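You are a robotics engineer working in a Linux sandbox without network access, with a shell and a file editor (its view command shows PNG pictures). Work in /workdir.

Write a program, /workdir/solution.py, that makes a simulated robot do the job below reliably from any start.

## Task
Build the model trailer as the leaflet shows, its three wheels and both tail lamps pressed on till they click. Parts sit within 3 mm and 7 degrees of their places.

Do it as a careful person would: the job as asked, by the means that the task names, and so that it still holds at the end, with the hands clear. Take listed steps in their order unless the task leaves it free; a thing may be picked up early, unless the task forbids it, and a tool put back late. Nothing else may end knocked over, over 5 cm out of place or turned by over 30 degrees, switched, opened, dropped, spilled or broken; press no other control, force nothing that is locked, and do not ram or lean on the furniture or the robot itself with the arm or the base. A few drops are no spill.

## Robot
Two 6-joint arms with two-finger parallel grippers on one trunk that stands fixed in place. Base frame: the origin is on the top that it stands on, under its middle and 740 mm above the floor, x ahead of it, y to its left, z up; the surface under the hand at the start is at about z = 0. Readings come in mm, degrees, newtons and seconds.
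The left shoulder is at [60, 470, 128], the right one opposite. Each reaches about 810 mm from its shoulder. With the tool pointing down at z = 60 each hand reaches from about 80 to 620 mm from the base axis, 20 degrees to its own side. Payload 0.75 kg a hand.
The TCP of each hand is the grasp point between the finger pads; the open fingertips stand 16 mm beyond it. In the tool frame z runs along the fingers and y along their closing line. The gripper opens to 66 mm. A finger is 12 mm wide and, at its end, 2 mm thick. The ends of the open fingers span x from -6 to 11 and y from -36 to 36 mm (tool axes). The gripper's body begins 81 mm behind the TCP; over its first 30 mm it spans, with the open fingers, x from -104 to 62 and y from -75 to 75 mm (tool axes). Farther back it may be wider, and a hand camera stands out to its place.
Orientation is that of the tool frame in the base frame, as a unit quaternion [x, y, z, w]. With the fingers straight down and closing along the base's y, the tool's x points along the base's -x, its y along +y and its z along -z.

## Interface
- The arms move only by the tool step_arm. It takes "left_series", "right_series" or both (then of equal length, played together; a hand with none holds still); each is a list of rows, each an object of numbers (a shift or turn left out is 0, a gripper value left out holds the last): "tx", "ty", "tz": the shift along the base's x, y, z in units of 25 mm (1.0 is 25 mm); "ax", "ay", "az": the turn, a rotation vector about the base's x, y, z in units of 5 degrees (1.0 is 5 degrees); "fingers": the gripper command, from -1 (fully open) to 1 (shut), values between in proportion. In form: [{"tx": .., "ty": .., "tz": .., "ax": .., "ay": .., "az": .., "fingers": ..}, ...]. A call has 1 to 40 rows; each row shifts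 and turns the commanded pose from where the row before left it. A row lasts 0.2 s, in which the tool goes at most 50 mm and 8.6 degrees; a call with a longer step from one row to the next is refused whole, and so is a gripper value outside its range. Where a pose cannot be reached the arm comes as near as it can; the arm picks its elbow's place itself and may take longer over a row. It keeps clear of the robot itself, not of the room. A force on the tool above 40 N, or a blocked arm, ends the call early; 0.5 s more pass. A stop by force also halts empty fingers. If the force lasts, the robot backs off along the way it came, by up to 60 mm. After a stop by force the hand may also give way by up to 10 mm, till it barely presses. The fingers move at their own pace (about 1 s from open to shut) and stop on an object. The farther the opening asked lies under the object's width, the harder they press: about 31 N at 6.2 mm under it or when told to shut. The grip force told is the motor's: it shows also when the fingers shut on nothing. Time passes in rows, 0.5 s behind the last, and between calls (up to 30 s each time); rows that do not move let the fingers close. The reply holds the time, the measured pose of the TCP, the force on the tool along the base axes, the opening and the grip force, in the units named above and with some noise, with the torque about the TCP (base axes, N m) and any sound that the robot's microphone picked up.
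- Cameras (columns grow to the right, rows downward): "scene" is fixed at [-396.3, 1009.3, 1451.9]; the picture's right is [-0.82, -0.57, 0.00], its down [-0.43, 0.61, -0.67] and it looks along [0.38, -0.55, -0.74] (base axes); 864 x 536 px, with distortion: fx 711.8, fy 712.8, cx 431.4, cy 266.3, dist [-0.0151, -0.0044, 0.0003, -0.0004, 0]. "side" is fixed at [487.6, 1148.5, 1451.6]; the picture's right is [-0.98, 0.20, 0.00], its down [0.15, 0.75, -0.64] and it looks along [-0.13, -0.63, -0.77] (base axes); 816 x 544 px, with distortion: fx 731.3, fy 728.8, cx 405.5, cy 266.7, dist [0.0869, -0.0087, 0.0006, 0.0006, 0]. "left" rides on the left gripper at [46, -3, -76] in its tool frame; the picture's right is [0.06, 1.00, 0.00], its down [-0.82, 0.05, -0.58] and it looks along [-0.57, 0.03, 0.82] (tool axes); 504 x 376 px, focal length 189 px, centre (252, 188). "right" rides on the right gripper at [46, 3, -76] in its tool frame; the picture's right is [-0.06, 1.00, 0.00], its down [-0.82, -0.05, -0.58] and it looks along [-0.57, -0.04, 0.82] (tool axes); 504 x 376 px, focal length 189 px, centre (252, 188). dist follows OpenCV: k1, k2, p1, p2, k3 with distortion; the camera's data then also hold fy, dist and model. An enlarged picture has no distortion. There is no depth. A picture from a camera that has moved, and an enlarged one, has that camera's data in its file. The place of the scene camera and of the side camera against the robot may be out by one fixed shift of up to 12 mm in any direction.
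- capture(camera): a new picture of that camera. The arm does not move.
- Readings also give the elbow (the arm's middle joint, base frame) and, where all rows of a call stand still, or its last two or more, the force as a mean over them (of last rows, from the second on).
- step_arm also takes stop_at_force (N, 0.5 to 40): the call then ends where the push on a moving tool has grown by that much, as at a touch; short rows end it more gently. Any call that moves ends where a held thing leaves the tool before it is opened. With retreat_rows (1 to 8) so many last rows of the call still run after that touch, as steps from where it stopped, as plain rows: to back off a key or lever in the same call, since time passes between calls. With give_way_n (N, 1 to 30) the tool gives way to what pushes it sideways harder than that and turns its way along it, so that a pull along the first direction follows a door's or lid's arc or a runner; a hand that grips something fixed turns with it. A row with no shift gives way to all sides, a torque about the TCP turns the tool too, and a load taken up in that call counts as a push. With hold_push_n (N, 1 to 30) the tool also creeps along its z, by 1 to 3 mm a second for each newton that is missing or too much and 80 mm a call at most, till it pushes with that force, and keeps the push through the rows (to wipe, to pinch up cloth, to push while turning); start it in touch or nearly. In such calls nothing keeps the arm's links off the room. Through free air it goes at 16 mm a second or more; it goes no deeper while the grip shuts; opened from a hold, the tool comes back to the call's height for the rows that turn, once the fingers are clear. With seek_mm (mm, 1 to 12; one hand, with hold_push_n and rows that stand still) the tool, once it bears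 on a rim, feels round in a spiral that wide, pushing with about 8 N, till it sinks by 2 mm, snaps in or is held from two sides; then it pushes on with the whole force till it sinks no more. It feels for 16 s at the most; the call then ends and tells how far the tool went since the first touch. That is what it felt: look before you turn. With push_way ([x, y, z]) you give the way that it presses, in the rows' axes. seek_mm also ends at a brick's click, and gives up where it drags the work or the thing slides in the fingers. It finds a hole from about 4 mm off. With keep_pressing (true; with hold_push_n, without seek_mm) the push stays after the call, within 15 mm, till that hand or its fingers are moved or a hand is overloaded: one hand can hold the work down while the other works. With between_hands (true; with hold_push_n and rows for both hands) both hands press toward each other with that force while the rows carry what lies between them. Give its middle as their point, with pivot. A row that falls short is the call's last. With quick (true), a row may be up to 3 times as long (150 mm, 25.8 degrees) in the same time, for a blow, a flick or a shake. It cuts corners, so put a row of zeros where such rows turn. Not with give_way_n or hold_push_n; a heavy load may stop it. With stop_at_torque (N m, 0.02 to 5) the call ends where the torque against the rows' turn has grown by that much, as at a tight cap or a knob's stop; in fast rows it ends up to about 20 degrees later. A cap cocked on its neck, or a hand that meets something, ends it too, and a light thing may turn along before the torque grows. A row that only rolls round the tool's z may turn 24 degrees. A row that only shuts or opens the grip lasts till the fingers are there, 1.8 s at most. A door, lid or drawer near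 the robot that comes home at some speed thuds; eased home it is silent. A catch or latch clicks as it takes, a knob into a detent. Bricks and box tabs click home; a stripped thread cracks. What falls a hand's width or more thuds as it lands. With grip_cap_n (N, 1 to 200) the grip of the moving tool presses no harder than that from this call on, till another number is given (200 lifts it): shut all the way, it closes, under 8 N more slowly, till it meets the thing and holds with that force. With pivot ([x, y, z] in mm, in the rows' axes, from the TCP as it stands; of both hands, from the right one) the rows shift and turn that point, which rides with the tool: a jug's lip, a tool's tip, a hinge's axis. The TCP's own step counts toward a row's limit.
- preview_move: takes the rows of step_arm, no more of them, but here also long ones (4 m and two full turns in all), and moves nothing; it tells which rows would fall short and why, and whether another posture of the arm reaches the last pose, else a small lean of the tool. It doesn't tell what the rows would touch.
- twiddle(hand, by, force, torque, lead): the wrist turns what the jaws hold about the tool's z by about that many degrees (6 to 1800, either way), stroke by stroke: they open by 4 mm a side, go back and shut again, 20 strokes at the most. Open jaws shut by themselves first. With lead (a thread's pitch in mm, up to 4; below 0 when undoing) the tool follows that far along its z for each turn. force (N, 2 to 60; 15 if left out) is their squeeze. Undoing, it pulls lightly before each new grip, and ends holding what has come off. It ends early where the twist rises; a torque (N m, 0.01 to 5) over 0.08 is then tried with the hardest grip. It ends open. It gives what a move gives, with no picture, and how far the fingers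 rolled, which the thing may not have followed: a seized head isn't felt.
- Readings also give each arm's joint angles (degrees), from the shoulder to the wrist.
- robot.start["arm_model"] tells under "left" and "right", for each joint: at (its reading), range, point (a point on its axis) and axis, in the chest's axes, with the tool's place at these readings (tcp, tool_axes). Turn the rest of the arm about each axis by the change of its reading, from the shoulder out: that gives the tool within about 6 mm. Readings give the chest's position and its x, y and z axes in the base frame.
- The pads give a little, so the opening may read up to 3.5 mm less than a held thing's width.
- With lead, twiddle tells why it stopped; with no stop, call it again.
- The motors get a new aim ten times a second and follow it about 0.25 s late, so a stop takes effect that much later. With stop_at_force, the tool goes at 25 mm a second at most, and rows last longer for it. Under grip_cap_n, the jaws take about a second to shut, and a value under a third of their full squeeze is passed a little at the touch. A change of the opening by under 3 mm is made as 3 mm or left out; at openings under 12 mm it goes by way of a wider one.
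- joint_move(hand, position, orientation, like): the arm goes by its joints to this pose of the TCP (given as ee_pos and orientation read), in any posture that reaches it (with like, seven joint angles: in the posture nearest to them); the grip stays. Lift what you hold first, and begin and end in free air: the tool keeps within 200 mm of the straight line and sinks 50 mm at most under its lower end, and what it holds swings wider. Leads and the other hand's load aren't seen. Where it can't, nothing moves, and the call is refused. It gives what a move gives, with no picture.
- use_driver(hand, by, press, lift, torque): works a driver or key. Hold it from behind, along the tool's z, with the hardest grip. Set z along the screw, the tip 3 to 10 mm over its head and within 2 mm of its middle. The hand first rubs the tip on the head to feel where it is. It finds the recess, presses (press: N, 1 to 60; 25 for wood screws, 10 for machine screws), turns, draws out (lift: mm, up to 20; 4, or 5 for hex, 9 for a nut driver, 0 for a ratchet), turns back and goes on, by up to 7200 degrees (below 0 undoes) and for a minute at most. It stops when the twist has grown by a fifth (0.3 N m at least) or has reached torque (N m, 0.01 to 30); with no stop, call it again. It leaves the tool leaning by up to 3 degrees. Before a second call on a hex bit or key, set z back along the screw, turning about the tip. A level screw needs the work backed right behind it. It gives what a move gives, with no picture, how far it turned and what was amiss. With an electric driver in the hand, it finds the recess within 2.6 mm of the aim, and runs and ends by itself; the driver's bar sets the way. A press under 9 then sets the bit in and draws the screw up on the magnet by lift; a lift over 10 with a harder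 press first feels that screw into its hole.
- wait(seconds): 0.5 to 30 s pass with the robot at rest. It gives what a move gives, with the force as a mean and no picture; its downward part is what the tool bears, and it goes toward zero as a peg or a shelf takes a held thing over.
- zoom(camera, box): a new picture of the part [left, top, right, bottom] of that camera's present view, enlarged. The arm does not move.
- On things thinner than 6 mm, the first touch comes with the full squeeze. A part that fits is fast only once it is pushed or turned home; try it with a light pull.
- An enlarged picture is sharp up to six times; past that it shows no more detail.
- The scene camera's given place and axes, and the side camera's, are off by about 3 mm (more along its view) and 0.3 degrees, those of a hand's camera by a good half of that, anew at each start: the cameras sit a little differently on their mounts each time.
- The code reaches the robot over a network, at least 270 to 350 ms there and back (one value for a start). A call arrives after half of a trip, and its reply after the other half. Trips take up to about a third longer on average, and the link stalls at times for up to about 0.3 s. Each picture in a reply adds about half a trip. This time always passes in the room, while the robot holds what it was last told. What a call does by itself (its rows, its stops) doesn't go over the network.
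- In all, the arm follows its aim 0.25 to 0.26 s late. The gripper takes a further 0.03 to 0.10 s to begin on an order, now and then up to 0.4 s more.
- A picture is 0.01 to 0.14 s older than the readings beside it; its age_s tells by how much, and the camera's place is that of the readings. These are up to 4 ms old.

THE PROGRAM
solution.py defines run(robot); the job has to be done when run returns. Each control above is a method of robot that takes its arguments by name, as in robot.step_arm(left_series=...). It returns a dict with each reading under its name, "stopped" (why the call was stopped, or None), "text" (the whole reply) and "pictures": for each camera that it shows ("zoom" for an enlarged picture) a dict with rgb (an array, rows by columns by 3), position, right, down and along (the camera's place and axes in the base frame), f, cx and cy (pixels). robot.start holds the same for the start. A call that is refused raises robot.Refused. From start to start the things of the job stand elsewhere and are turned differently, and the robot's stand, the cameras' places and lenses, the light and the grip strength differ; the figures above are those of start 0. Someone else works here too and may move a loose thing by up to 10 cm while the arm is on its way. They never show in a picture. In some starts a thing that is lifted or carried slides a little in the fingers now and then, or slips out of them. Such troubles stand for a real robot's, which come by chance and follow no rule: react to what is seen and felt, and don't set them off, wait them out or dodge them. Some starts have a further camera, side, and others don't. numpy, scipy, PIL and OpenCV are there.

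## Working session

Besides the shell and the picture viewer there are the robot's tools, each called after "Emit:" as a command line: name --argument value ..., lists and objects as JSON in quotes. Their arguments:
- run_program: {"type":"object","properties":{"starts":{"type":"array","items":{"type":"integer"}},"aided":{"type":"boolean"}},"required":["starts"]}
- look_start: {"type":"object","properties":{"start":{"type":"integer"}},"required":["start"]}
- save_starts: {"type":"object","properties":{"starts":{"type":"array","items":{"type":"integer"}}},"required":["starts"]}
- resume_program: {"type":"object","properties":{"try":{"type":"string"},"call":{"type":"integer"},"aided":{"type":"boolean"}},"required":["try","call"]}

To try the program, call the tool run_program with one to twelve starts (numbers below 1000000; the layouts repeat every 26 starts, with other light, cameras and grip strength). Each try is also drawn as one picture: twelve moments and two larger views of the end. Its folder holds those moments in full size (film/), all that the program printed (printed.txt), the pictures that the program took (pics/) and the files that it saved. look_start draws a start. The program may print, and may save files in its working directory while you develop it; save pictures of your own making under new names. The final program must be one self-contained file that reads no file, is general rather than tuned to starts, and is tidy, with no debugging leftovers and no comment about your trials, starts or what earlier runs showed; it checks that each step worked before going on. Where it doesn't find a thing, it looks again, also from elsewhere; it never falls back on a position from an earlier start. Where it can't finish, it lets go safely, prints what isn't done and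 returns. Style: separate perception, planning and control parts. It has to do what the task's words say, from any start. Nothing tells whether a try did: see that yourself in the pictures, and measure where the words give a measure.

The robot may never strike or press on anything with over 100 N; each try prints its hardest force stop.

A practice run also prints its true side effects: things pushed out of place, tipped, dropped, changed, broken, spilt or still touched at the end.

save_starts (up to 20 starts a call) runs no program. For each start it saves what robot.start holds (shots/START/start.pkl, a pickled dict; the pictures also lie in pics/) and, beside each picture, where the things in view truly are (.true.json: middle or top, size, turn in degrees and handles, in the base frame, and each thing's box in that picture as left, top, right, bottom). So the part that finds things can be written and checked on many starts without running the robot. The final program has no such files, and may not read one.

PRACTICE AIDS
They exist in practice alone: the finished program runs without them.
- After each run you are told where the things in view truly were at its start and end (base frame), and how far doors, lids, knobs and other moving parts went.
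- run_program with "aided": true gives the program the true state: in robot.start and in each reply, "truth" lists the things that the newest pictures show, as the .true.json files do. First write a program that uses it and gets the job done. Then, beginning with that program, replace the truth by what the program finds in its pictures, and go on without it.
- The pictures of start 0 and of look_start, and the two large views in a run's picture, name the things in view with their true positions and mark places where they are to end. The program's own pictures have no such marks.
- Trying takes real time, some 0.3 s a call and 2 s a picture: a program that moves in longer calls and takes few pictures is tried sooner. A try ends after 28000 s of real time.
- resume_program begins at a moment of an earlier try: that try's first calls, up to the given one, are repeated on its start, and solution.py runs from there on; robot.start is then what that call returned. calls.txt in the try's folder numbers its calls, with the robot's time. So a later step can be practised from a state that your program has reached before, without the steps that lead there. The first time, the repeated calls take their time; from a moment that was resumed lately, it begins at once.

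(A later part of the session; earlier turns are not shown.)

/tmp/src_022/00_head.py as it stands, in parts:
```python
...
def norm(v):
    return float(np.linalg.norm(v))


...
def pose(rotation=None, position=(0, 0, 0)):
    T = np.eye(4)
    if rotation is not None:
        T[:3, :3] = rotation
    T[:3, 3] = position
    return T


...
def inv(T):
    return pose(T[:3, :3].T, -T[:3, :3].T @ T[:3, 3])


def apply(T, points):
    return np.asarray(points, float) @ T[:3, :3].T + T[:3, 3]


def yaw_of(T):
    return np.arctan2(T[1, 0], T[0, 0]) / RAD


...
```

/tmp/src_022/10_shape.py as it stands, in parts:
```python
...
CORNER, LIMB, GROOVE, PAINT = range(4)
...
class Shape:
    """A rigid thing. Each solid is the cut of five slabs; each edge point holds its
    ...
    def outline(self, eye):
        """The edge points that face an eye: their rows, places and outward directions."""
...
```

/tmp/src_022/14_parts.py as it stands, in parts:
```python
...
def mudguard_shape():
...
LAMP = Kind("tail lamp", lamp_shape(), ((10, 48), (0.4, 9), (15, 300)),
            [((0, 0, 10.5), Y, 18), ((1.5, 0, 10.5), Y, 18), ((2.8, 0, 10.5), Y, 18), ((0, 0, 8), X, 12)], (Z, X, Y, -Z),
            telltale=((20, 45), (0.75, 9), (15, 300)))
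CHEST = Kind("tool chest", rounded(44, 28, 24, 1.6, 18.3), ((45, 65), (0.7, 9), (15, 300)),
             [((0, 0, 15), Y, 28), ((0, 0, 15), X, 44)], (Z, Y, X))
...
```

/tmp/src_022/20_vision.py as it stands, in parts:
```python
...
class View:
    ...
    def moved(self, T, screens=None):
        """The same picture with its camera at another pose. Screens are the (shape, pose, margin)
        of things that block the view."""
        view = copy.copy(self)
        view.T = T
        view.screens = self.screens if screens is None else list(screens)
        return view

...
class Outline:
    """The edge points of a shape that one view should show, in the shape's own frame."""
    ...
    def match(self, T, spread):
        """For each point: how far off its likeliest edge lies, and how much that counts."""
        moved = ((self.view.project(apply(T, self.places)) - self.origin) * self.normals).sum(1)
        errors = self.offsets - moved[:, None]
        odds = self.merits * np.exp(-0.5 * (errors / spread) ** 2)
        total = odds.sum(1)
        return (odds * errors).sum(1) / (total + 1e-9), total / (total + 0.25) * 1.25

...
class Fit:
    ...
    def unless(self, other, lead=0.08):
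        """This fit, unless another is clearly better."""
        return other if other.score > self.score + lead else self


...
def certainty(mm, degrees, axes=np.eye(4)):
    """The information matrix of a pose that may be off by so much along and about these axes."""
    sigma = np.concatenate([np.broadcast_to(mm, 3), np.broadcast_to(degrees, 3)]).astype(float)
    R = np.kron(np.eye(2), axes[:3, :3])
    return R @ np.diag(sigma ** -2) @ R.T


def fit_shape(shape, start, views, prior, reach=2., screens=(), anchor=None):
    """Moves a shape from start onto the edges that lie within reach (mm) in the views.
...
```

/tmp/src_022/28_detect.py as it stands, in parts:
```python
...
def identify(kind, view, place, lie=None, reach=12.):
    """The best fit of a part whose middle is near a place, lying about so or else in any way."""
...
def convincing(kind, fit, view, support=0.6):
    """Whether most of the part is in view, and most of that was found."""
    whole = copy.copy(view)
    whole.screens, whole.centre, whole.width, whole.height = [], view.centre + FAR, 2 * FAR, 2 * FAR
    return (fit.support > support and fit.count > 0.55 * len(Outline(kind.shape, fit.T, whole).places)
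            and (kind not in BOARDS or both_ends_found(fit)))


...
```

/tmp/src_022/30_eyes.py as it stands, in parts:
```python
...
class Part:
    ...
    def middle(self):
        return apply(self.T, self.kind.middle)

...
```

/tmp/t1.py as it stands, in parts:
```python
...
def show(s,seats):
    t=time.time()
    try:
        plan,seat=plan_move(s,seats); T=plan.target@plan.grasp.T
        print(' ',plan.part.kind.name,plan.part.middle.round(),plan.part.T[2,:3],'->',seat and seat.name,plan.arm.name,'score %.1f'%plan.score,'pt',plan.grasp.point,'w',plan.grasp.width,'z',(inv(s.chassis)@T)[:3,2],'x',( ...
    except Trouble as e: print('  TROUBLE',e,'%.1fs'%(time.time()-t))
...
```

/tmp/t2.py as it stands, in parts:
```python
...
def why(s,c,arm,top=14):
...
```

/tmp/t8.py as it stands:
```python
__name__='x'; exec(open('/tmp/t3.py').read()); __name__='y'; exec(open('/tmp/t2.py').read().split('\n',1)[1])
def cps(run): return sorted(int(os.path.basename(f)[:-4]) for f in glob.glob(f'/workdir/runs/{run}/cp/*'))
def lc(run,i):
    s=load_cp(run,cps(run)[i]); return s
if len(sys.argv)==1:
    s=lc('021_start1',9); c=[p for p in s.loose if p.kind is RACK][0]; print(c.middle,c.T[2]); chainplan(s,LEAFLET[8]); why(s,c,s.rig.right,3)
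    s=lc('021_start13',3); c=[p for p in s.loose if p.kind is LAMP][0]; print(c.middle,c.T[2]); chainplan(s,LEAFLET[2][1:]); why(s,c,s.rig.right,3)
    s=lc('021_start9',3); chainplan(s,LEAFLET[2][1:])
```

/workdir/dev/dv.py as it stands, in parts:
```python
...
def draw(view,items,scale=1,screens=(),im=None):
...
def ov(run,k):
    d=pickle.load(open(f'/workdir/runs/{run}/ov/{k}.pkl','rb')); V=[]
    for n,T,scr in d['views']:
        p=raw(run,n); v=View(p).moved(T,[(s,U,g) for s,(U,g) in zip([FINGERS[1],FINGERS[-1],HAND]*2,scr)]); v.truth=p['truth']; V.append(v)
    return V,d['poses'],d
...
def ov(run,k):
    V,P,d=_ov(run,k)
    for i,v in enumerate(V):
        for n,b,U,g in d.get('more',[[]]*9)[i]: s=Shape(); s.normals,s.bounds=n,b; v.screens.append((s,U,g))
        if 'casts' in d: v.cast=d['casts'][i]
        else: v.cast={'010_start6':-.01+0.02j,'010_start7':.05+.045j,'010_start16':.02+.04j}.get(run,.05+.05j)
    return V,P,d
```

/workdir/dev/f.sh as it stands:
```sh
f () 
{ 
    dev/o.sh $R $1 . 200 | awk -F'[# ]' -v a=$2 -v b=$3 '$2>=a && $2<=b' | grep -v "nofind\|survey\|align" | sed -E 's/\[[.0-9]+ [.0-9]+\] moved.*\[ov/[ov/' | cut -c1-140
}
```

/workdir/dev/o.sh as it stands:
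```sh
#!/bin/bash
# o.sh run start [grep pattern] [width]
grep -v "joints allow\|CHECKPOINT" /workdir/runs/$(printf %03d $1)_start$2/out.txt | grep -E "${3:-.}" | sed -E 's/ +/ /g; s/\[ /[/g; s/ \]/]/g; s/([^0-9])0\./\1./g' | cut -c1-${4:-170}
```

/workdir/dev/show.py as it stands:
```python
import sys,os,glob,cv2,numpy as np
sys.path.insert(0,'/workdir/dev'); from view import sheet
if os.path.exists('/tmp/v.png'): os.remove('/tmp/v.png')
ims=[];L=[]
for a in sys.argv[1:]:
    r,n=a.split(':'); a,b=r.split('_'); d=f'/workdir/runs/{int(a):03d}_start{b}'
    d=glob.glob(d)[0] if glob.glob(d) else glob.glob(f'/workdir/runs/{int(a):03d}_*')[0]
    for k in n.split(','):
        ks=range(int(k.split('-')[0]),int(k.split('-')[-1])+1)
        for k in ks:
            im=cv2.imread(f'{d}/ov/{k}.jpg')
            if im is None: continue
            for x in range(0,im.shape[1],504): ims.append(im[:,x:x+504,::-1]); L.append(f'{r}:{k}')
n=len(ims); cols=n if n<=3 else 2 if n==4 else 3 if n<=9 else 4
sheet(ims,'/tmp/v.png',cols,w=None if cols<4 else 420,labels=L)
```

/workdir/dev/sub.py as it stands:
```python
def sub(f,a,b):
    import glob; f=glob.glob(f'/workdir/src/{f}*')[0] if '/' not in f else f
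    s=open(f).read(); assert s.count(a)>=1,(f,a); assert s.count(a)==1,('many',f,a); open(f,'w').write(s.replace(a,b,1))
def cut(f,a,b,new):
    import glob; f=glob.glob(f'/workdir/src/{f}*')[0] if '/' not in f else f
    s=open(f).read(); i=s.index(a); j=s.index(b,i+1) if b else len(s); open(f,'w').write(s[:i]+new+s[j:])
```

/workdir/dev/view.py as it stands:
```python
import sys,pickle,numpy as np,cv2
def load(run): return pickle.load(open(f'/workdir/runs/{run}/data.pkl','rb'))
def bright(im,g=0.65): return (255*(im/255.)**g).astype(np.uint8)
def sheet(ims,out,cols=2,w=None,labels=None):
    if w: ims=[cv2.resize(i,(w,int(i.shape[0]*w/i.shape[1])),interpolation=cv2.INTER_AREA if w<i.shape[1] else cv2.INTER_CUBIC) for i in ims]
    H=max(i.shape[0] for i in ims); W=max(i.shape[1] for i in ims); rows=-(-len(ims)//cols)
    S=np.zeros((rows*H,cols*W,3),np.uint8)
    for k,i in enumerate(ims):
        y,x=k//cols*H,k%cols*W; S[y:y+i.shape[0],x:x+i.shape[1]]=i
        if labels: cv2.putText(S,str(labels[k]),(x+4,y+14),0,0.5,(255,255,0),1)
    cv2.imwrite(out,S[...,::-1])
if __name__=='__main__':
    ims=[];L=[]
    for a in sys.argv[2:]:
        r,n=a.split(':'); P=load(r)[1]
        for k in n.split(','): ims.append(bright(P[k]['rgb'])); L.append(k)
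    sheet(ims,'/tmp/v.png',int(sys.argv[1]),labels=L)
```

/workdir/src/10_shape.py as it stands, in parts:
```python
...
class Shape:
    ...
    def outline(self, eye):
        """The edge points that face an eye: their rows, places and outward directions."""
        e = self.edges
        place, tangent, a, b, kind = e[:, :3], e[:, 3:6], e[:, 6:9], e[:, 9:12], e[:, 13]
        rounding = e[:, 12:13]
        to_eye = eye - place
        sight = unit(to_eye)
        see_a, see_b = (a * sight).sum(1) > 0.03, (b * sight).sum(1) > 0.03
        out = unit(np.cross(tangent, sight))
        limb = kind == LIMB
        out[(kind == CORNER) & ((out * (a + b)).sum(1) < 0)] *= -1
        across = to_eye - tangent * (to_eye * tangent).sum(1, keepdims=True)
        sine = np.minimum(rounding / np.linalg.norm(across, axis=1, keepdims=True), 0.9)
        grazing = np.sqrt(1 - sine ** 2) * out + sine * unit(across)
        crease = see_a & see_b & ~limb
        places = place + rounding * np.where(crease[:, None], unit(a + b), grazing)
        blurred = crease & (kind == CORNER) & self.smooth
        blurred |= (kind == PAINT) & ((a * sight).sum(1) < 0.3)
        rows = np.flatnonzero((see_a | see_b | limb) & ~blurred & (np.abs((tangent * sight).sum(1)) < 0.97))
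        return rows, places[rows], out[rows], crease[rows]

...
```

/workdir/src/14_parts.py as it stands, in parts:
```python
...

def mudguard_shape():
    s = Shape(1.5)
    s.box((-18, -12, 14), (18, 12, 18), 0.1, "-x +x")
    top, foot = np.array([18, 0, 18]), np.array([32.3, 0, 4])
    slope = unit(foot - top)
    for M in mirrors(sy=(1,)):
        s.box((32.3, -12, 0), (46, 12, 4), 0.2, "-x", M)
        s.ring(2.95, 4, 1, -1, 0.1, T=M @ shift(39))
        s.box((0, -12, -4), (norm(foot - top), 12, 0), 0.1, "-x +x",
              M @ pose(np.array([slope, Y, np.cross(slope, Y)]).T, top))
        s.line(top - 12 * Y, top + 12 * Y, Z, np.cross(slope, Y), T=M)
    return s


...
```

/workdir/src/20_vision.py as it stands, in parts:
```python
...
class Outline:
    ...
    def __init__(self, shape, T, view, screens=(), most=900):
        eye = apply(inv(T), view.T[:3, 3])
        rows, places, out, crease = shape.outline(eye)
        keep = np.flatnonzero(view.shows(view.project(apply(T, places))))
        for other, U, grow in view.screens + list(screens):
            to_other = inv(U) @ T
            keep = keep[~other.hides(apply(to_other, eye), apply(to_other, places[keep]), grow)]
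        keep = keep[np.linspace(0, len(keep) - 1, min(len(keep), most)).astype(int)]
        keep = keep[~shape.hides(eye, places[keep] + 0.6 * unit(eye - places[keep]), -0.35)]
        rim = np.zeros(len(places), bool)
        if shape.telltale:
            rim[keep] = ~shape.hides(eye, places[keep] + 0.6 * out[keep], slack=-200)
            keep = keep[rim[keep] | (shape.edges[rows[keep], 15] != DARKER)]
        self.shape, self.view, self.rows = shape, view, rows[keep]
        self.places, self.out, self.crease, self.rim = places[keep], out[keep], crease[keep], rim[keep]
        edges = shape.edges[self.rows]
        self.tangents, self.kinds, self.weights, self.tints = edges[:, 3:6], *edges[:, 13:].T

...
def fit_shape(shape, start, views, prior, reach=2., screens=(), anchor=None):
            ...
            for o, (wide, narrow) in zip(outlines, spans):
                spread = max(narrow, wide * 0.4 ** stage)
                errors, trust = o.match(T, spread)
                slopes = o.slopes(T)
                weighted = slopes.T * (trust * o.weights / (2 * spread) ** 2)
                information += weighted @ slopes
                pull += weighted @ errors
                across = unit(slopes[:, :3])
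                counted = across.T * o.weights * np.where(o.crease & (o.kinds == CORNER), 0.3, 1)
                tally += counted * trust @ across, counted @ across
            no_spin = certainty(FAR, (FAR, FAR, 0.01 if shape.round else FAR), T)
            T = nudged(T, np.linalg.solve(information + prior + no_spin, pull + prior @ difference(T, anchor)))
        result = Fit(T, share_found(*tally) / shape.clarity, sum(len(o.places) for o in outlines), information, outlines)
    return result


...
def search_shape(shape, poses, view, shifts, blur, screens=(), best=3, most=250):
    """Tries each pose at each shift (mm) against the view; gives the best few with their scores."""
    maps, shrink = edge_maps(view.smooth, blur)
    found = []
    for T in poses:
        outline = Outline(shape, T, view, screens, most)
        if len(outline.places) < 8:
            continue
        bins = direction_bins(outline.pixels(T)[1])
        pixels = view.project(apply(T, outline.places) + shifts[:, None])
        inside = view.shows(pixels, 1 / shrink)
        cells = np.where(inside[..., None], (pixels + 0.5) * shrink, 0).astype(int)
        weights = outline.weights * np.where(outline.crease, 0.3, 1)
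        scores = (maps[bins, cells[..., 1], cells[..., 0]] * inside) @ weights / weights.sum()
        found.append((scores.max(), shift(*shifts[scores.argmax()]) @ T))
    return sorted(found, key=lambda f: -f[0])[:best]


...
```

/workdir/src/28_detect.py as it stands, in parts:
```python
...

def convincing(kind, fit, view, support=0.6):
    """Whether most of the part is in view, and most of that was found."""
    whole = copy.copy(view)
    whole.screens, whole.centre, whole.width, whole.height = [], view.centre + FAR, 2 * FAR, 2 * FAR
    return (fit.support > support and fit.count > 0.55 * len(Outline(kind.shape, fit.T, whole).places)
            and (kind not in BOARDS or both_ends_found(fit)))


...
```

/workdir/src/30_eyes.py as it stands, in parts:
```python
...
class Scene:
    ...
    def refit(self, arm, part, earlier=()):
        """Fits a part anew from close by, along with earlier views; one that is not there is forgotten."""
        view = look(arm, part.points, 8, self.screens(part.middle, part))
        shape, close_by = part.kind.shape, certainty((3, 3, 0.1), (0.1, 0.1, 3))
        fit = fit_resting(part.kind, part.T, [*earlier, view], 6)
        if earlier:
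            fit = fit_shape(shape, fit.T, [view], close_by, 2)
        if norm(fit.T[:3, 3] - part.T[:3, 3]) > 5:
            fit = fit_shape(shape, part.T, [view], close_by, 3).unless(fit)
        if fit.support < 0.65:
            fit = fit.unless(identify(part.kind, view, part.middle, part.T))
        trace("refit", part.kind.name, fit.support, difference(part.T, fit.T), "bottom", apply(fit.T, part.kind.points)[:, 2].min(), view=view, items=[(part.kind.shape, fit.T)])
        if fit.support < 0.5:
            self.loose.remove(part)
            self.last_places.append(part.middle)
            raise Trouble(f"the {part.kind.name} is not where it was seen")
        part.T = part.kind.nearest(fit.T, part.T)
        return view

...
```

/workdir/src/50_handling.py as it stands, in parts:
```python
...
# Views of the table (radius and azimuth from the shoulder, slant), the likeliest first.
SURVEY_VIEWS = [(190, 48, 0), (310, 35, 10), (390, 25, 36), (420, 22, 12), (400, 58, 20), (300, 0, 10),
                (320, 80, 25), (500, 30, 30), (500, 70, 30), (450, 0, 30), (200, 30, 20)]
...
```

View /tmp/v.png

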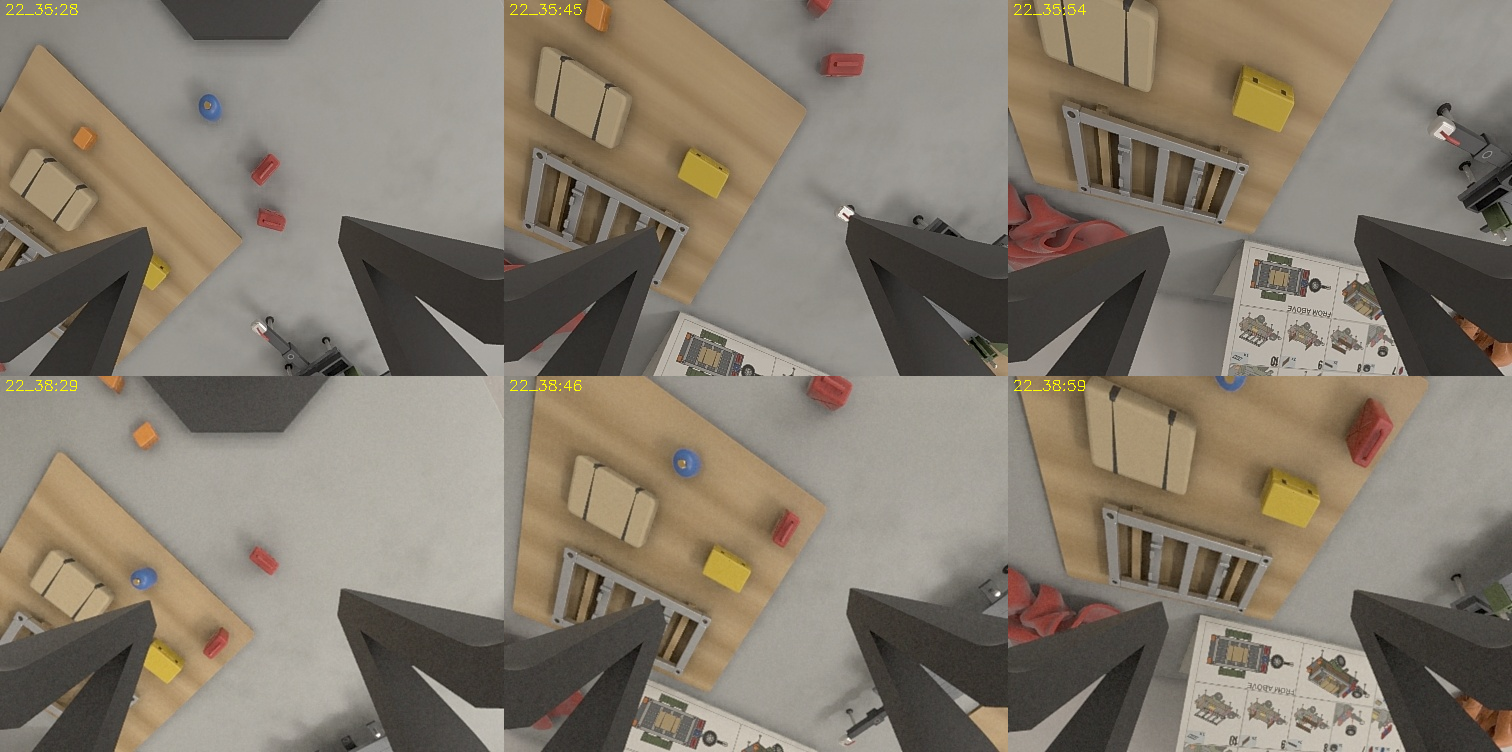

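```bash
cd /workdir; cat runs/022_start*/out.txt | grep -E "s (found|nofind) " | sed -E 's/^#[0-9]+ [0-9]+s //' | python -c "
import sys,re,collections
D=collections.defaultdict(list)
for l in sys.stdin:
    m=re.match(r'(\w+) ([a-z ]+) ([\d.]+)',l); D[m.group(2),m.group(1)].append(float(m.group(3)))
for k in sorted(D):
    v=sorted(D[k]); print(k,len(v),v[:9] if k[1]=='found' else v[-8:])
"; cat > /tmp/t10.py <<'E'
exec(open('/workdir/dev/dv.py').read())
V,P,d=ov('022_start38',123); v=V[0]
print(apply(inv(P[0]),v.T[:3,3]))
T=ov('022_start38',20)[1][0]; print(apply(inv(T),v.T[:3,3]))
for ex in range(-14,15,2):
    v2=v.moved(T@pose((inv(T)@v.T)[:3,:3],(ex,0,130)),()); v2.centre=v.centre+5000; v2.width=v2.height=10000
    o=Outline(LAMP.shape,T,v2); print(ex,(o.places[:,0]>5.5).sum(),(o.places[:,0]<-5.5).sum(),end=' | ')
E
python /tmp/t10.py
```

```text
('gas bottle', 'found') 9 [1.18, 1.19, 1.2, 1.2, 1.2, 1.2, 1.21, 1.21, 1.21]
('jerry can', 'found') 18 [0.83, 0.84, 0.85, 0.85, 0.85, 0.86, 0.87, 0.88, 0.88]
('jerry can', 'nofind') 1 [0.99]
('long board', 'found') 18 [0.76, 0.78, 0.85, 0.86, 0.86, 0.89, 0.89, 0.9, 0.9]
('long board', 'nofind') 31 [0.51, 0.54, 0.55, 0.58, 0.59, 0.69, 0.79, 0.89]
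('mudguard', 'found') 19 [0.65, 0.68, 0.69, 0.73, 0.74, 0.76, 0.76, 0.76, 0.77]
('mudguard', 'nofind') 5 [0.24, 0.25, 0.26, 0.26, 0.29]
('roof rack', 'found') 9 [0.82, 0.82, 0.82, 0.83, 0.83, 0.83, 0.84, 0.84, 0.89]
('roof rack', 'nofind') 266 [0.33, 0.33, 0.36, 0.38, 0.38, 0.39, 0.51, 0.74]
('short board', 'found') 18 [0.79, 0.82, 0.82, 0.83, 0.83, 0.84, 0.84, 0.84, 0.84]
('short board', 'nofind') 12 [0.56, 0.59, 0.6, 0.63, 0.64, 0.86, 0.88, 0.89]
('tail lamp', 'found') 18 [0.65, 0.67, 0.86, 0.89, 0.9, 0.91, 0.91, 0.92, 0.93]
('tail lamp', 'nofind') 4 [0.46, 0.52, 0.57, 0.91]
('tent case', 'found') 9 [0.88, 0.89, 0.91, 0.92, 0.92, 0.93, 0.93, 0.93, 0.93]
('tool chest', 'found') 10 [0.76, 0.77, 0.8, 0.83, 0.83, 0.84, 0.86, 0.92, 0.93]
('tool chest', 'nofind') 1 [0.92]
('wheel', 'found') 28 [0.98, 1.01, 1.02, 1.02, 1.03, 1.03, 1.03, 1.03, 1.03]
('wheel', 'nofind') 18 [0.33, 0.36, 0.36, 0.39, 0.41, 0.43, 0.57, 0.71]
[  9.1    7.18 166.26]
[-30.8   -8.03 164.25]
-14 10 23 | -12 10 23 | -10 10 23 | -8 10 0 | -6 10 10 | -4 10 10 | -2 10 10 | 0 10 10 | 2 10 10 | 4 10 10 | 6 10 10 | 8 0 10 | 10 23 10 | 12 23 10 | 14 23 10 | 
```

```bash
cd /workdir; cat > /tmp/e.py <<'E'
exec(open('/workdir/dev/sub.py').read())
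sub('10','see_a, see_b = (a * sight).sum(1) > 0.03, (b * sight).sum(1) > 0.03','see_a, see_b = ((face * to_eye).sum(1) - e[:, 12] > 0.025 * norm(eye) for face in (a, b))')
sub('14','''def mudguard_shape():
    s = Shape(1.5)''','''def mudguard_shape():
    s = Shape(1.5, clarity=0.88)''')
sub('28','def convincing(kind, fit, view, support=0.6):','def convincing(kind, fit, view):')
sub('28','(fit.support > support and','(fit.support > 0.7 and')
sub('50','''[(190, 48, 0), (310, 35, 10), (390, 25, 36), (420, 22, 12), (400, 58, 20), (300, 0, 10),''','''[(190, 48, 0), (310, 35, 10), (210, -10, 0), (390, 25, 36), (420, 22, 12), (400, 58, 20),''')
E
python /tmp/e.py; cat > /tmp/t11.py <<'E'
import sys; sys.argv.append('x'); a=sys.argv[1:]; sys.argv=sys.argv[:1]; src=open('/tmp/t8.py').read().split('if len(sys.argv)')[0]; exec(src)
s=lc('022_start40',3); print([(p.kind.name,p.middle.round()) for p in s.loose if p.middle[1]<0])
c=[p for p in s.loose if p.kind is LAMP][0]; print(yaw_of(c.T)); why(s,c,s.rig.right,12)
E
python /tmp/t11.py; cat src/05_kin.py; R=22; . dev/f.sh; f 35 408 480
```

```text
[('tail lamp', array([ 175., -431.,   14.])), ('tool chest', array([ 242., -257.,   18.])), ('jerry can', array([ 112., -209.,   19.])), ('jerry can', array([ 178., -225.,   25.])), ('gas bottle', array([ 176., -328.,   25.])), ('roof rack', array([ 351., -328.,   21.])), ('tent case', array([ 130., -120.,   10.]))]
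88.82563259910967
[0. 0. 8.] 12 z[-0.26  0.01 -0.97] x[-0.97  0.02  0.26] [ 6.9 58.1  2.9 -1.1 10. ] q[ 13. -17. 153.   4.  57.  13.]
[0. 0. 8.] 12 z[-0.26  0.01 -0.97] x[-0.97  0.02  0.26] [ 6.9 58.1  2.9 -1.1 10. ] q[ 13. -17. 153.   4.  57.  13.]
[0. 0. 8.] 12 z[-0.38  0.01 -0.92] x[-0.92  0.02  0.38] [ 5.3 40.8  4.9 -1.4 10. ] q[ 11. -10. 149.   5.  62.  11.]
[0. 0. 8.] 12 z[-0.38  0.01 -0.92] x[-0.92  0.02  0.38] [ 5.3 40.8  4.9 -1.4 10. ] q[ 11. -10. 149.   5.  62.  11.]
[0. 0. 8.] 12 z[-0.5   0.01 -0.87] x[ 0.87 -0.02 -0.5 ] [ 3.9 33.7  0.1 -1.5 10. ] q[  10.   -5.  146.    6.   67. -171.]
[0. 0. 8.] 12 z[-0.5   0.01 -0.87] x[ 0.87 -0.02 -0.5 ] [ 3.9 33.7  0.1 -1.5 10. ] q[  10.   -5.  146.    6.   67. -171.]
[0. 0. 8.] 12 z[-0.5   0.01 -0.87] x[-0.87  0.02  0.5 ] [ 4.1 22.7  6.8 -1.5  5. ] q[ 10.  -3. 145.   6.  66.   9.]
[0. 0. 8.] 12 z[-0.5   0.01 -0.87] x[-0.87  0.02  0.5 ] [ 4.1 22.7  6.8 -1.5  5. ] q[ 10.  -3. 145.   6.  66.   9.]
[0. 0. 8.] 12 z[-0.61  0.01 -0.79] x[ 0.79 -0.02 -0.61] [ 3.2 21.4 -0.6 -1.6 10. ] q[   9.    2.  143.    6.   72. -172.]
[0. 0. 8.] 12 z[-0.61  0.01 -0.79] x[ 0.79 -0.02 -0.61] [ 3.2 21.4 -0.6 -1.6 10. ] q[   9.    2.  143.    6.   72. -172.]
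[0. 0. 8.] 12 z[-0.71  0.01 -0.71] x[ 0.71 -0.01 -0.71] [ 3.   8.6 -1.  -1.6 10. ] q[   8.    8.  139.    7.   76. -173.]
[0. 0. 8.] 12 z[-0.71  0.01 -0.71] x[ 0.71 -0.01 -0.71] [ 3.   8.6 -1.  -1.6 10. ] q[   8.    8.  139.    7.   76. -173.]
# =============================================================================
# The arm's build
# =============================================================================

JOINT_AXES = (Z, Y, Y, Z, Y, Z)
LINKS = [shift(*p) for p in ((0, 0, 0), (59.55, 0, 300), (0, 0, 300), (0, 0, 0), (0, 0, 0), (0, 0, 199.7))]
# The joints' ranges, less the stretched or folded elbow and the straight wrist.
JOINT_RANGES = np.array([(-170, 170), (-100, 66), (30, 159), (-170, 170), (12, 122), (-171, 171)])


def chain(shoulder, q):
    """The tool's pose at these joint angles, with each joint's place and axis."""
    T, places, axes = shift(*shoulder), [], []
    for angle, axis, link in zip(q, JOINT_AXES, LINKS):
        places.append(T[:3, 3])
        axes.append(T[:3, :3] @ axis)
        T = T @ turn(axis * angle) @ link
    return T, np.array(places), np.array(axes)


def joints_for(shoulder, T):
    """The joint angles that give this tool pose, or come nearest to it."""
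    wrist = apply(T, -LINKS[5][:3, 3]) - shoulder
    upper, fore = norm(LINKS[1][:3, 3]), LINKS[2][2, 3]
    crank = np.arcsin(LINKS[1][0, 3] / upper)
    bend = np.arccos(np.clip((wrist @ wrist - upper ** 2 - fore ** 2) / (2 * upper * fore), -1, 0.99))
    lean = np.arctan2(norm(wrist[:2]), wrist[2]) - np.arctan2(fore * np.sin(bend), upper + fore * np.cos(bend))
    q = np.array([np.arctan2(wrist[1], wrist[0]), lean - crank, bend + crank]) / RAD
    M = (rot_z(q[0]) @ rot_y(q[1] + q[2])).T @ T
    hand = np.arctan2(M[1, 2], M[0, 2]), np.arccos(np.clip(M[2, 2], -1, 1)), np.arctan2(M[2, 1], -M[2, 0])
    return np.concatenate([q, np.array(hand) / RAD])


def leeway(shoulder, q):
    """About how far the joints may turn till one is at its end or the elbow is beyond the table."""
    x, y, _ = shoulder + apply(rot_z(q[0]) @ rot_y(q[1]), LINKS[1][:3, 3])
    return min((q - JOINT_RANGES[:, 0]).min(), (JOINT_RANGES[:, 1] - q).min(), (555 - abs(y)) / 5, (x + 80) / 5)


def joint_loads(shoulder, q, force=np.zeros(3)):
    """The torques (N m) of the arm's weight on its joints, and those that a force of the tool takes."""
    T, places, axes = chain(shoulder, q)

    def torques(point, load, count=6):
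        return (np.cross(point - places, load) * axes).sum(1) / 1000 * (np.arange(6) < count)

    weight = (torques(apply(T, -110 * Z), -8.8 * Z) + torques(places[2:4].mean(0), -6.4 * Z, 3)
              + torques((places[1] + 2 * places[2]) / 3, -7.8 * Z, 2))
    return weight, torques(apply(T, 10 * Z), force)


#408 700s DONE left tail lamp False wall 930 cpu 107 pics 224 MB 221
#408 700s === plan tool chest tool chest right 38.80 44 [. . -1.] [68. 39. 61. 3. 79. -19.]
#411 707s refit tool chest .85 [.08 -.39 .56 -.02 .03 -.03] bottom 6.87 [ov119]
#414 711s refit tool chest .00 [-.24 -.05 .22 .01 -.01 .01] bottom 7.10 [ov120]
#414 711s TROUBLE the tool chest is not where it was seen
#425 732s track left .87 630 [-.03 .02 -.11 -.01 .03 -.] [ov121]
#429 739s found tool chest .83 [301.98 -337.06 16.96] [-.03 .99 -.12] [ov122]
#429 739s === plan tool chest tool chest right 25.01 44 [. -.87 -.5] [58. 20. 118. 120. 29. 45.]
#432 749s refit tool chest .62 [-1.15 -1.42 4.78 -7.87 -6.59 -6.01] bottom 1.94 [ov124]
#435 752s refit tool chest .54 [6.44 1.22 -5.79 6.57 13.43 5.88] bottom 3.36 [ov125]
#438 760s gripped 42.90 44 miss [.98 -.47 .64] [-.53 .2 -.18] moved [1.39 -.43 .51]
#439 763s hold 9.43
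#442 770s track left .90 598 [.69 .19 -.11 .11 -. .06] [ov126]
#446 770s gauge .57 off [1.35 1.95 48.93 -4.05 -. -.13] inhand [1.13 -.92 -1.61 -.25 4.42 .05] [ov127]
#446 770s hold -1.48
#446 770s TROUBLE the tool chest has slid in the fingers
#454 792s track left .89 627 [-.1 -.63 .01 -.09 .02 .05] [ov128]
#455 796s hold -1.48
#460 810s === plan tool chest tool chest right 29.61 44 [. -.79 -.61] [59. 19. 114. 98. 22. 68.]
#463 817s refit tool chest .56 [-2.17 .37 -.99 .01 .02 -.64] bottom -1.00 [ov129]
#466 821s refit tool chest .63 [1.24 .13 -.01 . -.02 -.16] bottom -1.00 [ov130]
#468 827s gripped 42.90 44 miss [-.22 -.03 .2] [-.22 -.03 .2] moved [.23 .63 .2]
#469 830s hold 10.72
#472 838s track left .90 598 [.73 .28 -.06 .1 . .05] [ov131]
#476 838s gauge .55 off [2.02 -.23 46.14 -6.93 .24 -.36] inhand [1.05 -.92 1.68 -.54 7.13 -.03] [ov132]
#476 838s hold 10.43
```

```bash
cd /workdir; python dev/show.py 22_35:119,120,122,124,129,130; cat > /tmp/t12.py <<'E'
exec(open('/workdir/dev/dv.py').read())
run='022_start35'
V,P,d=ov(run,120); f=fit_shape(CHEST.shape,P[0],V,certainty((3,3,.1),(.1,.1,3)),2); print(f.support,f.count)
for k in (122,124,129,130):
    V,P,d=ov(run,k); t=time.time(); f=identify(CHEST,V[0],apply(P[0],CHEST.middle)); print(k,f.support,f.count,f.T[2],time.time()-t)
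E
python /tmp/t12.py
```

```text
0.0017580165153325334 171
122 0.8256046393666748 133 [-0.03  0.99 -0.12 18.37] 0.9223136901855469
124 0.8959773298620324 193 [-0.   -0.    1.    7.24] 0.8504936695098877
129 0.6665990942299308 193 [-0.   -0.    1.    1.34] 0.5353460311889648
130 0.9147594390538144 173 [-0.    0.    1.    1.36] 0.5089731216430664
```

View /tmp/v.png

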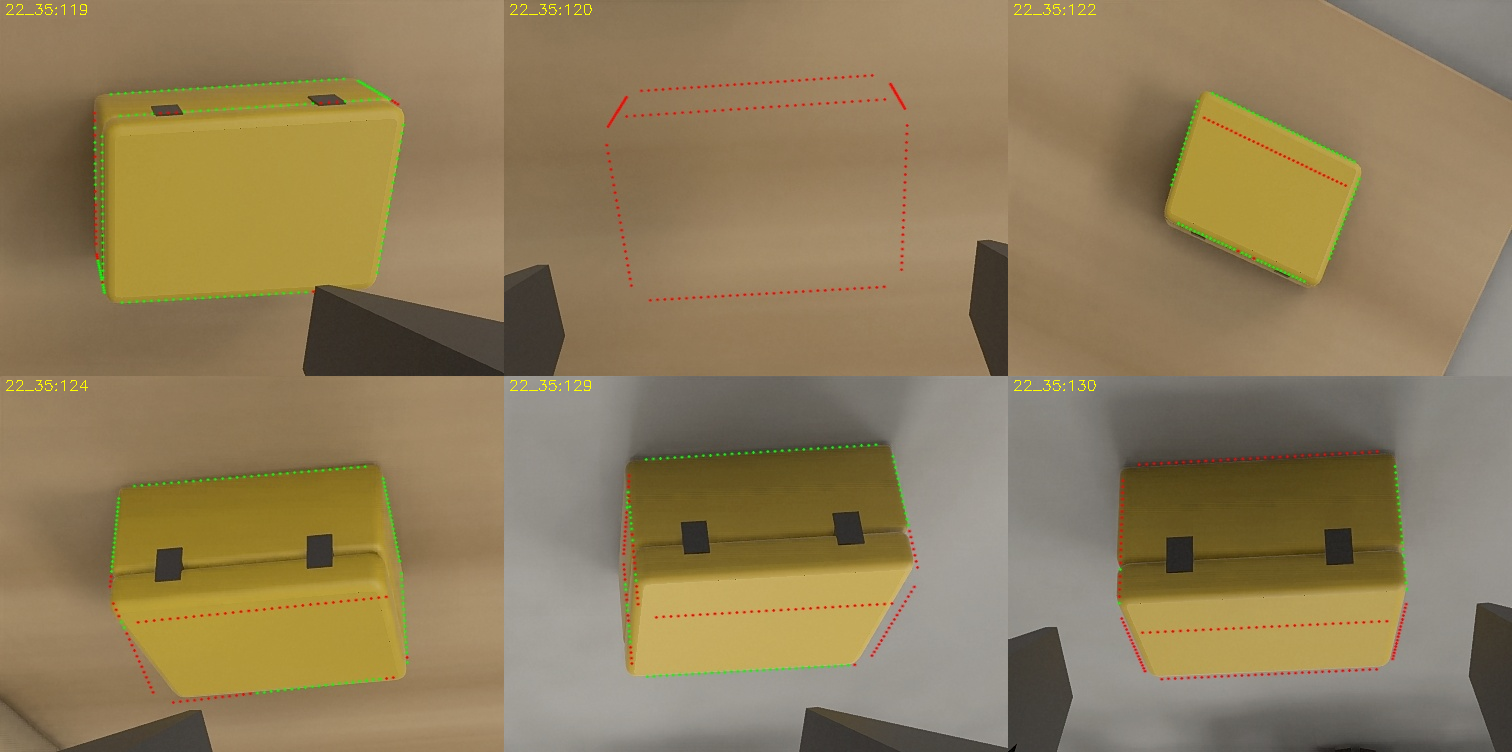

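```bash
cd /workdir; cat > /tmp/t12.py <<'E'
exec(open('/workdir/dev/dv.py').read())
run='022_start35'
_fr=fit_resting; ims=[]
def fit_resting(k,T,V,r):
    f=_fr(k,T,V,r); print('   ',T[2],'->',f.T[2],'%.2f'%f.support,f.count); ims.append(draw(V[0],[(k.shape,f.T)])); return f
for k in (122,129):
    V,P,d=ov(run,k); f=identify(CHEST,V[0],apply(P[0],CHEST.middle)); print(k,f.support,f.count,f.T[2])
V,P,d=ov('021_start13',173); f=identify(LAMP,V[0],apply(P[0],LAMP.middle))
sheet(ims,'/tmp/v.png',3)
E
python /tmp/t12.py
```

```text
    [ 0.01 -0.02  1.    6.79] -> [ 0.   -0.    1.    6.25] 0.74 139
    [-0.01  0.99 -0.11 18.81] -> [-0.03  0.99 -0.12 18.37] 0.83 133
122 0.8256046393666748 133 [-0.03  0.99 -0.12 18.37]
    [-0.01 -0.02  1.    1.62] -> [-0.   -0.    1.    1.34] 0.67 193
    [0.01 0.02 1.   1.62] -> [0.   0.   1.   1.34] 0.67 193
129 0.6665990942299308 193 [-0.   -0.    1.    1.34]
    [ 1.    0.02 -0.06  4.11] -> [1.   0.02 0.08 6.16] 0.75 47
    [ 0.01  1.   -0.   14.53] -> [ 0.    1.   -0.   14.96] 0.88 33
```

View /tmp/v.png

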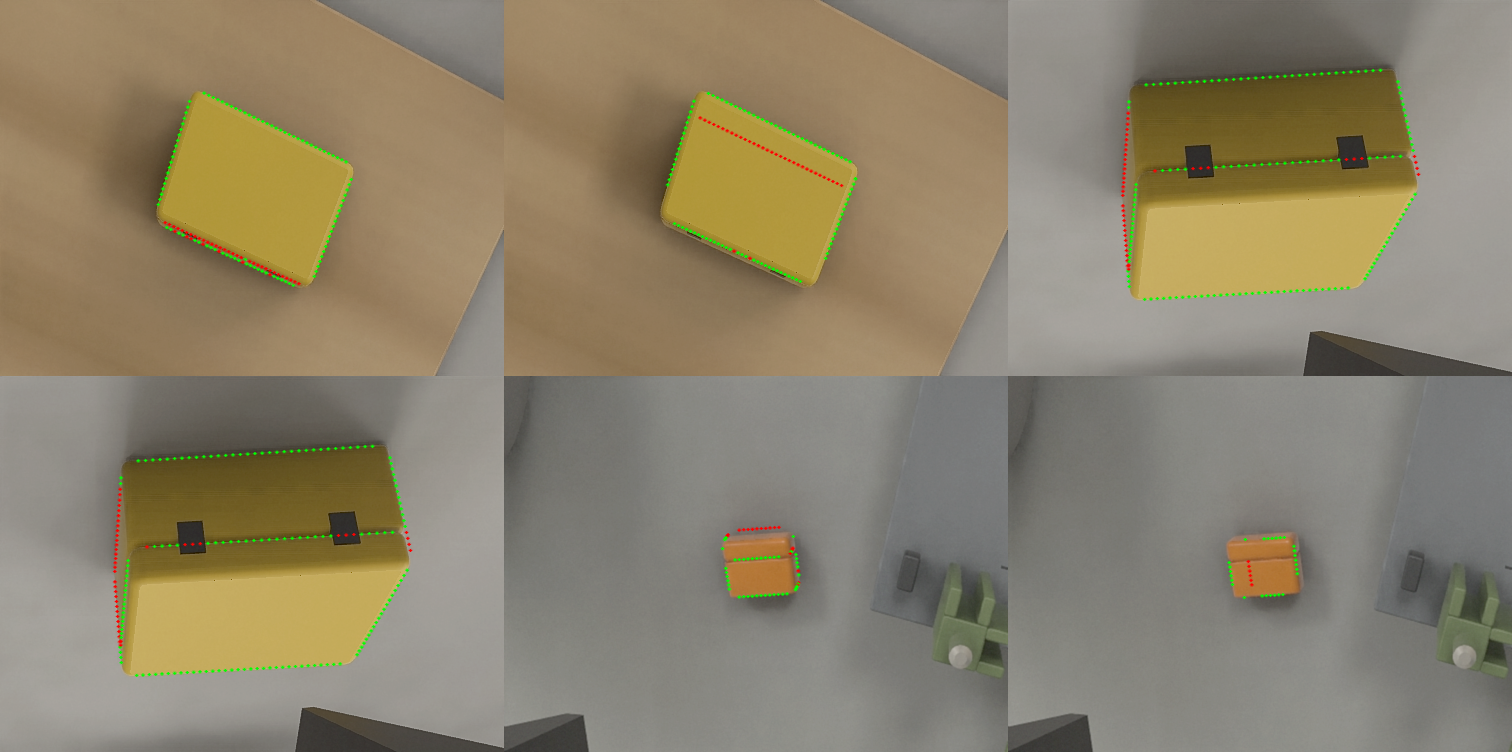

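```bash
cd /workdir; grep -n "crease" src/*; cat > /tmp/e.py <<'E'
exec(open('/workdir/dev/sub.py').read())
sub('10','"""The edge points that face an eye: their rows, places and outward directions."""','''"""The edge points that face an eye: their rows, places, outward directions and how surely they
        show. A smooth face loses its colour at a glancing angle."""''')
sub('10','''        blurred = crease & (kind == CORNER) & self.smooth
        blurred |= (kind == PAINT) & ((a * sight).sum(1) < 0.3)
''','''        facing = np.maximum((a * sight).sum(1), (b * sight).sum(1))
        blurred = crease & (kind == CORNER) & self.smooth | (kind == PAINT) & (facing < 0.3)
        faint = crease & (kind == CORNER) | (facing < 0.25) & ~limb & self.smooth
''')
sub('10','out[rows], crease[rows]','out[rows], np.where(faint, 0.3, 1)[rows]')
sub('20','rows, places, out, crease = shape','rows, places, out, plainness = shape')
sub('20','self.places, self.out, self.crease, self.rim = places[keep], out[keep], crease[keep], rim[keep]','self.places, self.out, self.plainness, self.rim = places[keep], out[keep], plainness[keep], rim[keep]')
sub('20','np.where(o.crease & (o.kinds == CORNER), 0.3, 1)','o.plainness')
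sub('20','np.where(outline.crease, 0.3, 1)','outline.plainness * np.where(outline.kinds == GROOVE, 0.3, 1)')
sub('30','''        if fit.support < 0.65:
            fit = fit.unless(identify(part.kind, view, part.middle, part.T))
''','''        for lie in (part.T, None):
            if fit.support < 0.72:
                fit = fit.unless(identify(part.kind, view, part.middle, lie))
''')
E
python /tmp/e.py; python /tmp/t12.py; R=22; . dev/f.sh; f 37 100 135; f 37 935 985;  dev/o.sh 22 37 "nofind roof rack .[5-9]"
```

```text
src/10_shape.py:14:    its tint, which tells the colour inside the edge. A smooth thing shows no creases; clarity
src/10_shape.py:126:        crease = see_a & see_b & ~limb
src/10_shape.py:127:        places = place + rounding * np.where(crease[:, None], unit(a + b), grazing)
src/10_shape.py:128:        blurred = crease & (kind == CORNER) & self.smooth
src/10_shape.py:131:        return rows, places[rows], out[rows], crease[rows]
src/20_vision.py:91:        rows, places, out, crease = shape.outline(eye)
src/20_vision.py:103:        self.places, self.out, self.crease, self.rim = places[keep], out[keep], crease[keep], rim[keep]
src/20_vision.py:232:                counted = across.T * o.weights * np.where(o.crease & (o.kinds == CORNER), 0.3, 1)
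src/20_vision.py:284:        weights = outline.weights * np.where(outline.crease, 0.3, 1)
    [ 0.01 -0.02  1.    6.79] -> [ 0.   -0.    1.    6.25] 0.88 139
    [-0.01  0.99 -0.11 18.81] -> [-0.03  0.99 -0.12 18.37] 0.81 133
122 0.8836526991351893 139 [ 0.   -0.    1.    6.25]
    [-0.01 -0.02  1.    1.62] -> [-0.   -0.    1.    1.34] 0.78 193
    [0.01 0.02 1.   1.62] -> [0.   0.   1.   1.34] 0.78 193
129 0.7777087869495055 193 [-0.   -0.    1.    1.34]
    [0.03 0.04 1.   2.63] -> [ 0.05 -0.03  1.   -0.51] 0.94 45
    [ 1.    0.02 -0.06  4.11] -> [1.   0.02 0.08 6.16] 0.90 47
#101 191s gripped chassis 50.60 [-1.29 -.76 -.03 -.04 .24 .1]
#103 196s carried 50.60 [-5.4 -14.8 -4.4]
#108 204s track right .88 668 [-1.07 -3.39 .3 .05 -.01 -.1] [ov58]
#108 204s === plan wheel left wheel left 36.33 20 [-1. . .] [-66. 19. 99. 3. 64. 110.]
#111 214s refit wheel .98 [-.43 .51 .68 . .1 -.3] bottom 6.70 [ov59]
#114 218s refit wheel .93 [.01 -.18 .49 . .02 .01] bottom 7.18 [ov60]
#117 224s gripped 19.40 20 miss [-.45 -.86 .65] [1.16 -1.41 .47] moved [.61 -.89 .32]
#118 227s hold 13.73
#119 230s TEXT stopped in row 9 (left hand): the held thing left the tool; the commanded pose is now the measured one heard: thud
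#120 231s TROUBLE the robot stopped: stopped in row 9 (left hand): the held thing left the tool; the commanded pose is now the measured one
#128 248s track left .91 714 [-.18 .19 -.22 -.13 .01 .04] [ov61]
#129 252s === plan wheel left wheel left 36.29 20 [-1. . .] [-66. 19. 99. 3. 64. 110.]
#132 263s refit wheel .95 [-.41 .04 .68 . .1 -.15] bottom 6.79 [ov62]
#135 267s refit wheel .94 [-.2 .07 .76 -. -.01 -.01] bottom 7.56 [ov63]
#935 1385s REFUSED joint_move was refused: it found no way there; nothing moved
#942 1392s inspect rear end board .76 off [-.25 -.05 .26 .03 -.15 .15] .77 [-.25 -.05 .3 .07 -.22 .18] [.86 .91] [ov220]
#942 1392s DONE front end board True wall 1803 cpu 108 pics 542 MB 249
#942 1392s === plan roof rack roof rack right 39.45 10 [. . -1.] [69. 37. 60. 2. 83. -22.]
#945 1403s refit roof rack .86 [-.37 -.12 .39 .11 .08 -.06] bottom 15.19 [ov221]
#948 1407s refit roof rack .88 [.18 .07 . -.03 . .02] bottom 15.21 [ov222]
#951 1414s gripped 9.00 10 miss [1. -.57 -.6] [.67 1.29 1.35] moved [.2 .1 -.]
#952 1416s hold 15.77
#953 1422s TEXT stopped in row 22 (right hand): the held thing left the tool; the commanded pose is now the measured one 
#954 1423s TROUBLE the robot stopped: stopped in row 22 (right hand): the held thing left the tool; the commanded pose is now the measured o
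#966 1445s track left .68 371 [-.25 -.47 -.1 .07 -. -.06] [ov223]
```

```bash
cd /workdir; grep -c "TEXT.*left the tool" runs/0*/out.txt | grep -v ":0"; ls runs | tr '\n' ' '; grep -h "TEXT.*left the tool" runs/01*/out.txt | cut -c1-100; python dev/show.py 22_37:223,$(dev/o.sh 22 37 "survey" | awk -F'[# ]' '$2>966' | head -2 | sed -E 's/.*ov([0-9]+).*/\1/' | paste -sd,)
```

```text
runs/016_start3/out.txt:1
runs/022_start37/out.txt:2
002_start0 003_start0 004_start19 004_start3 004_start4 004_start8 005_start3 006_start3 007_start4 008_start15 008_start4 008_start7 009_start12 009_start14 009_start3 010_start16 010_start6 010_start7 011_start16 012_start16 013_start16 013_start5 013_start9 014_start16 014_start5 014_start9 015_start0 015_start14 015_start3 015_start4 016_start0 016_start3 016_start4 017_start0 018_start0 019_start11 019_start14 019_start3 019_start8 020_start3 021_start1 021_start13 021_start2 021_start5 021_start6 021_start8 021_start9 022_start26 022_start29 022_start30 022_start33 022_start35 022_start36 022_start37 022_start38 022_start40 #98 214s TEXT stopped in row 20 (right hand): the held thing left the tool; the commanded pose is no
```

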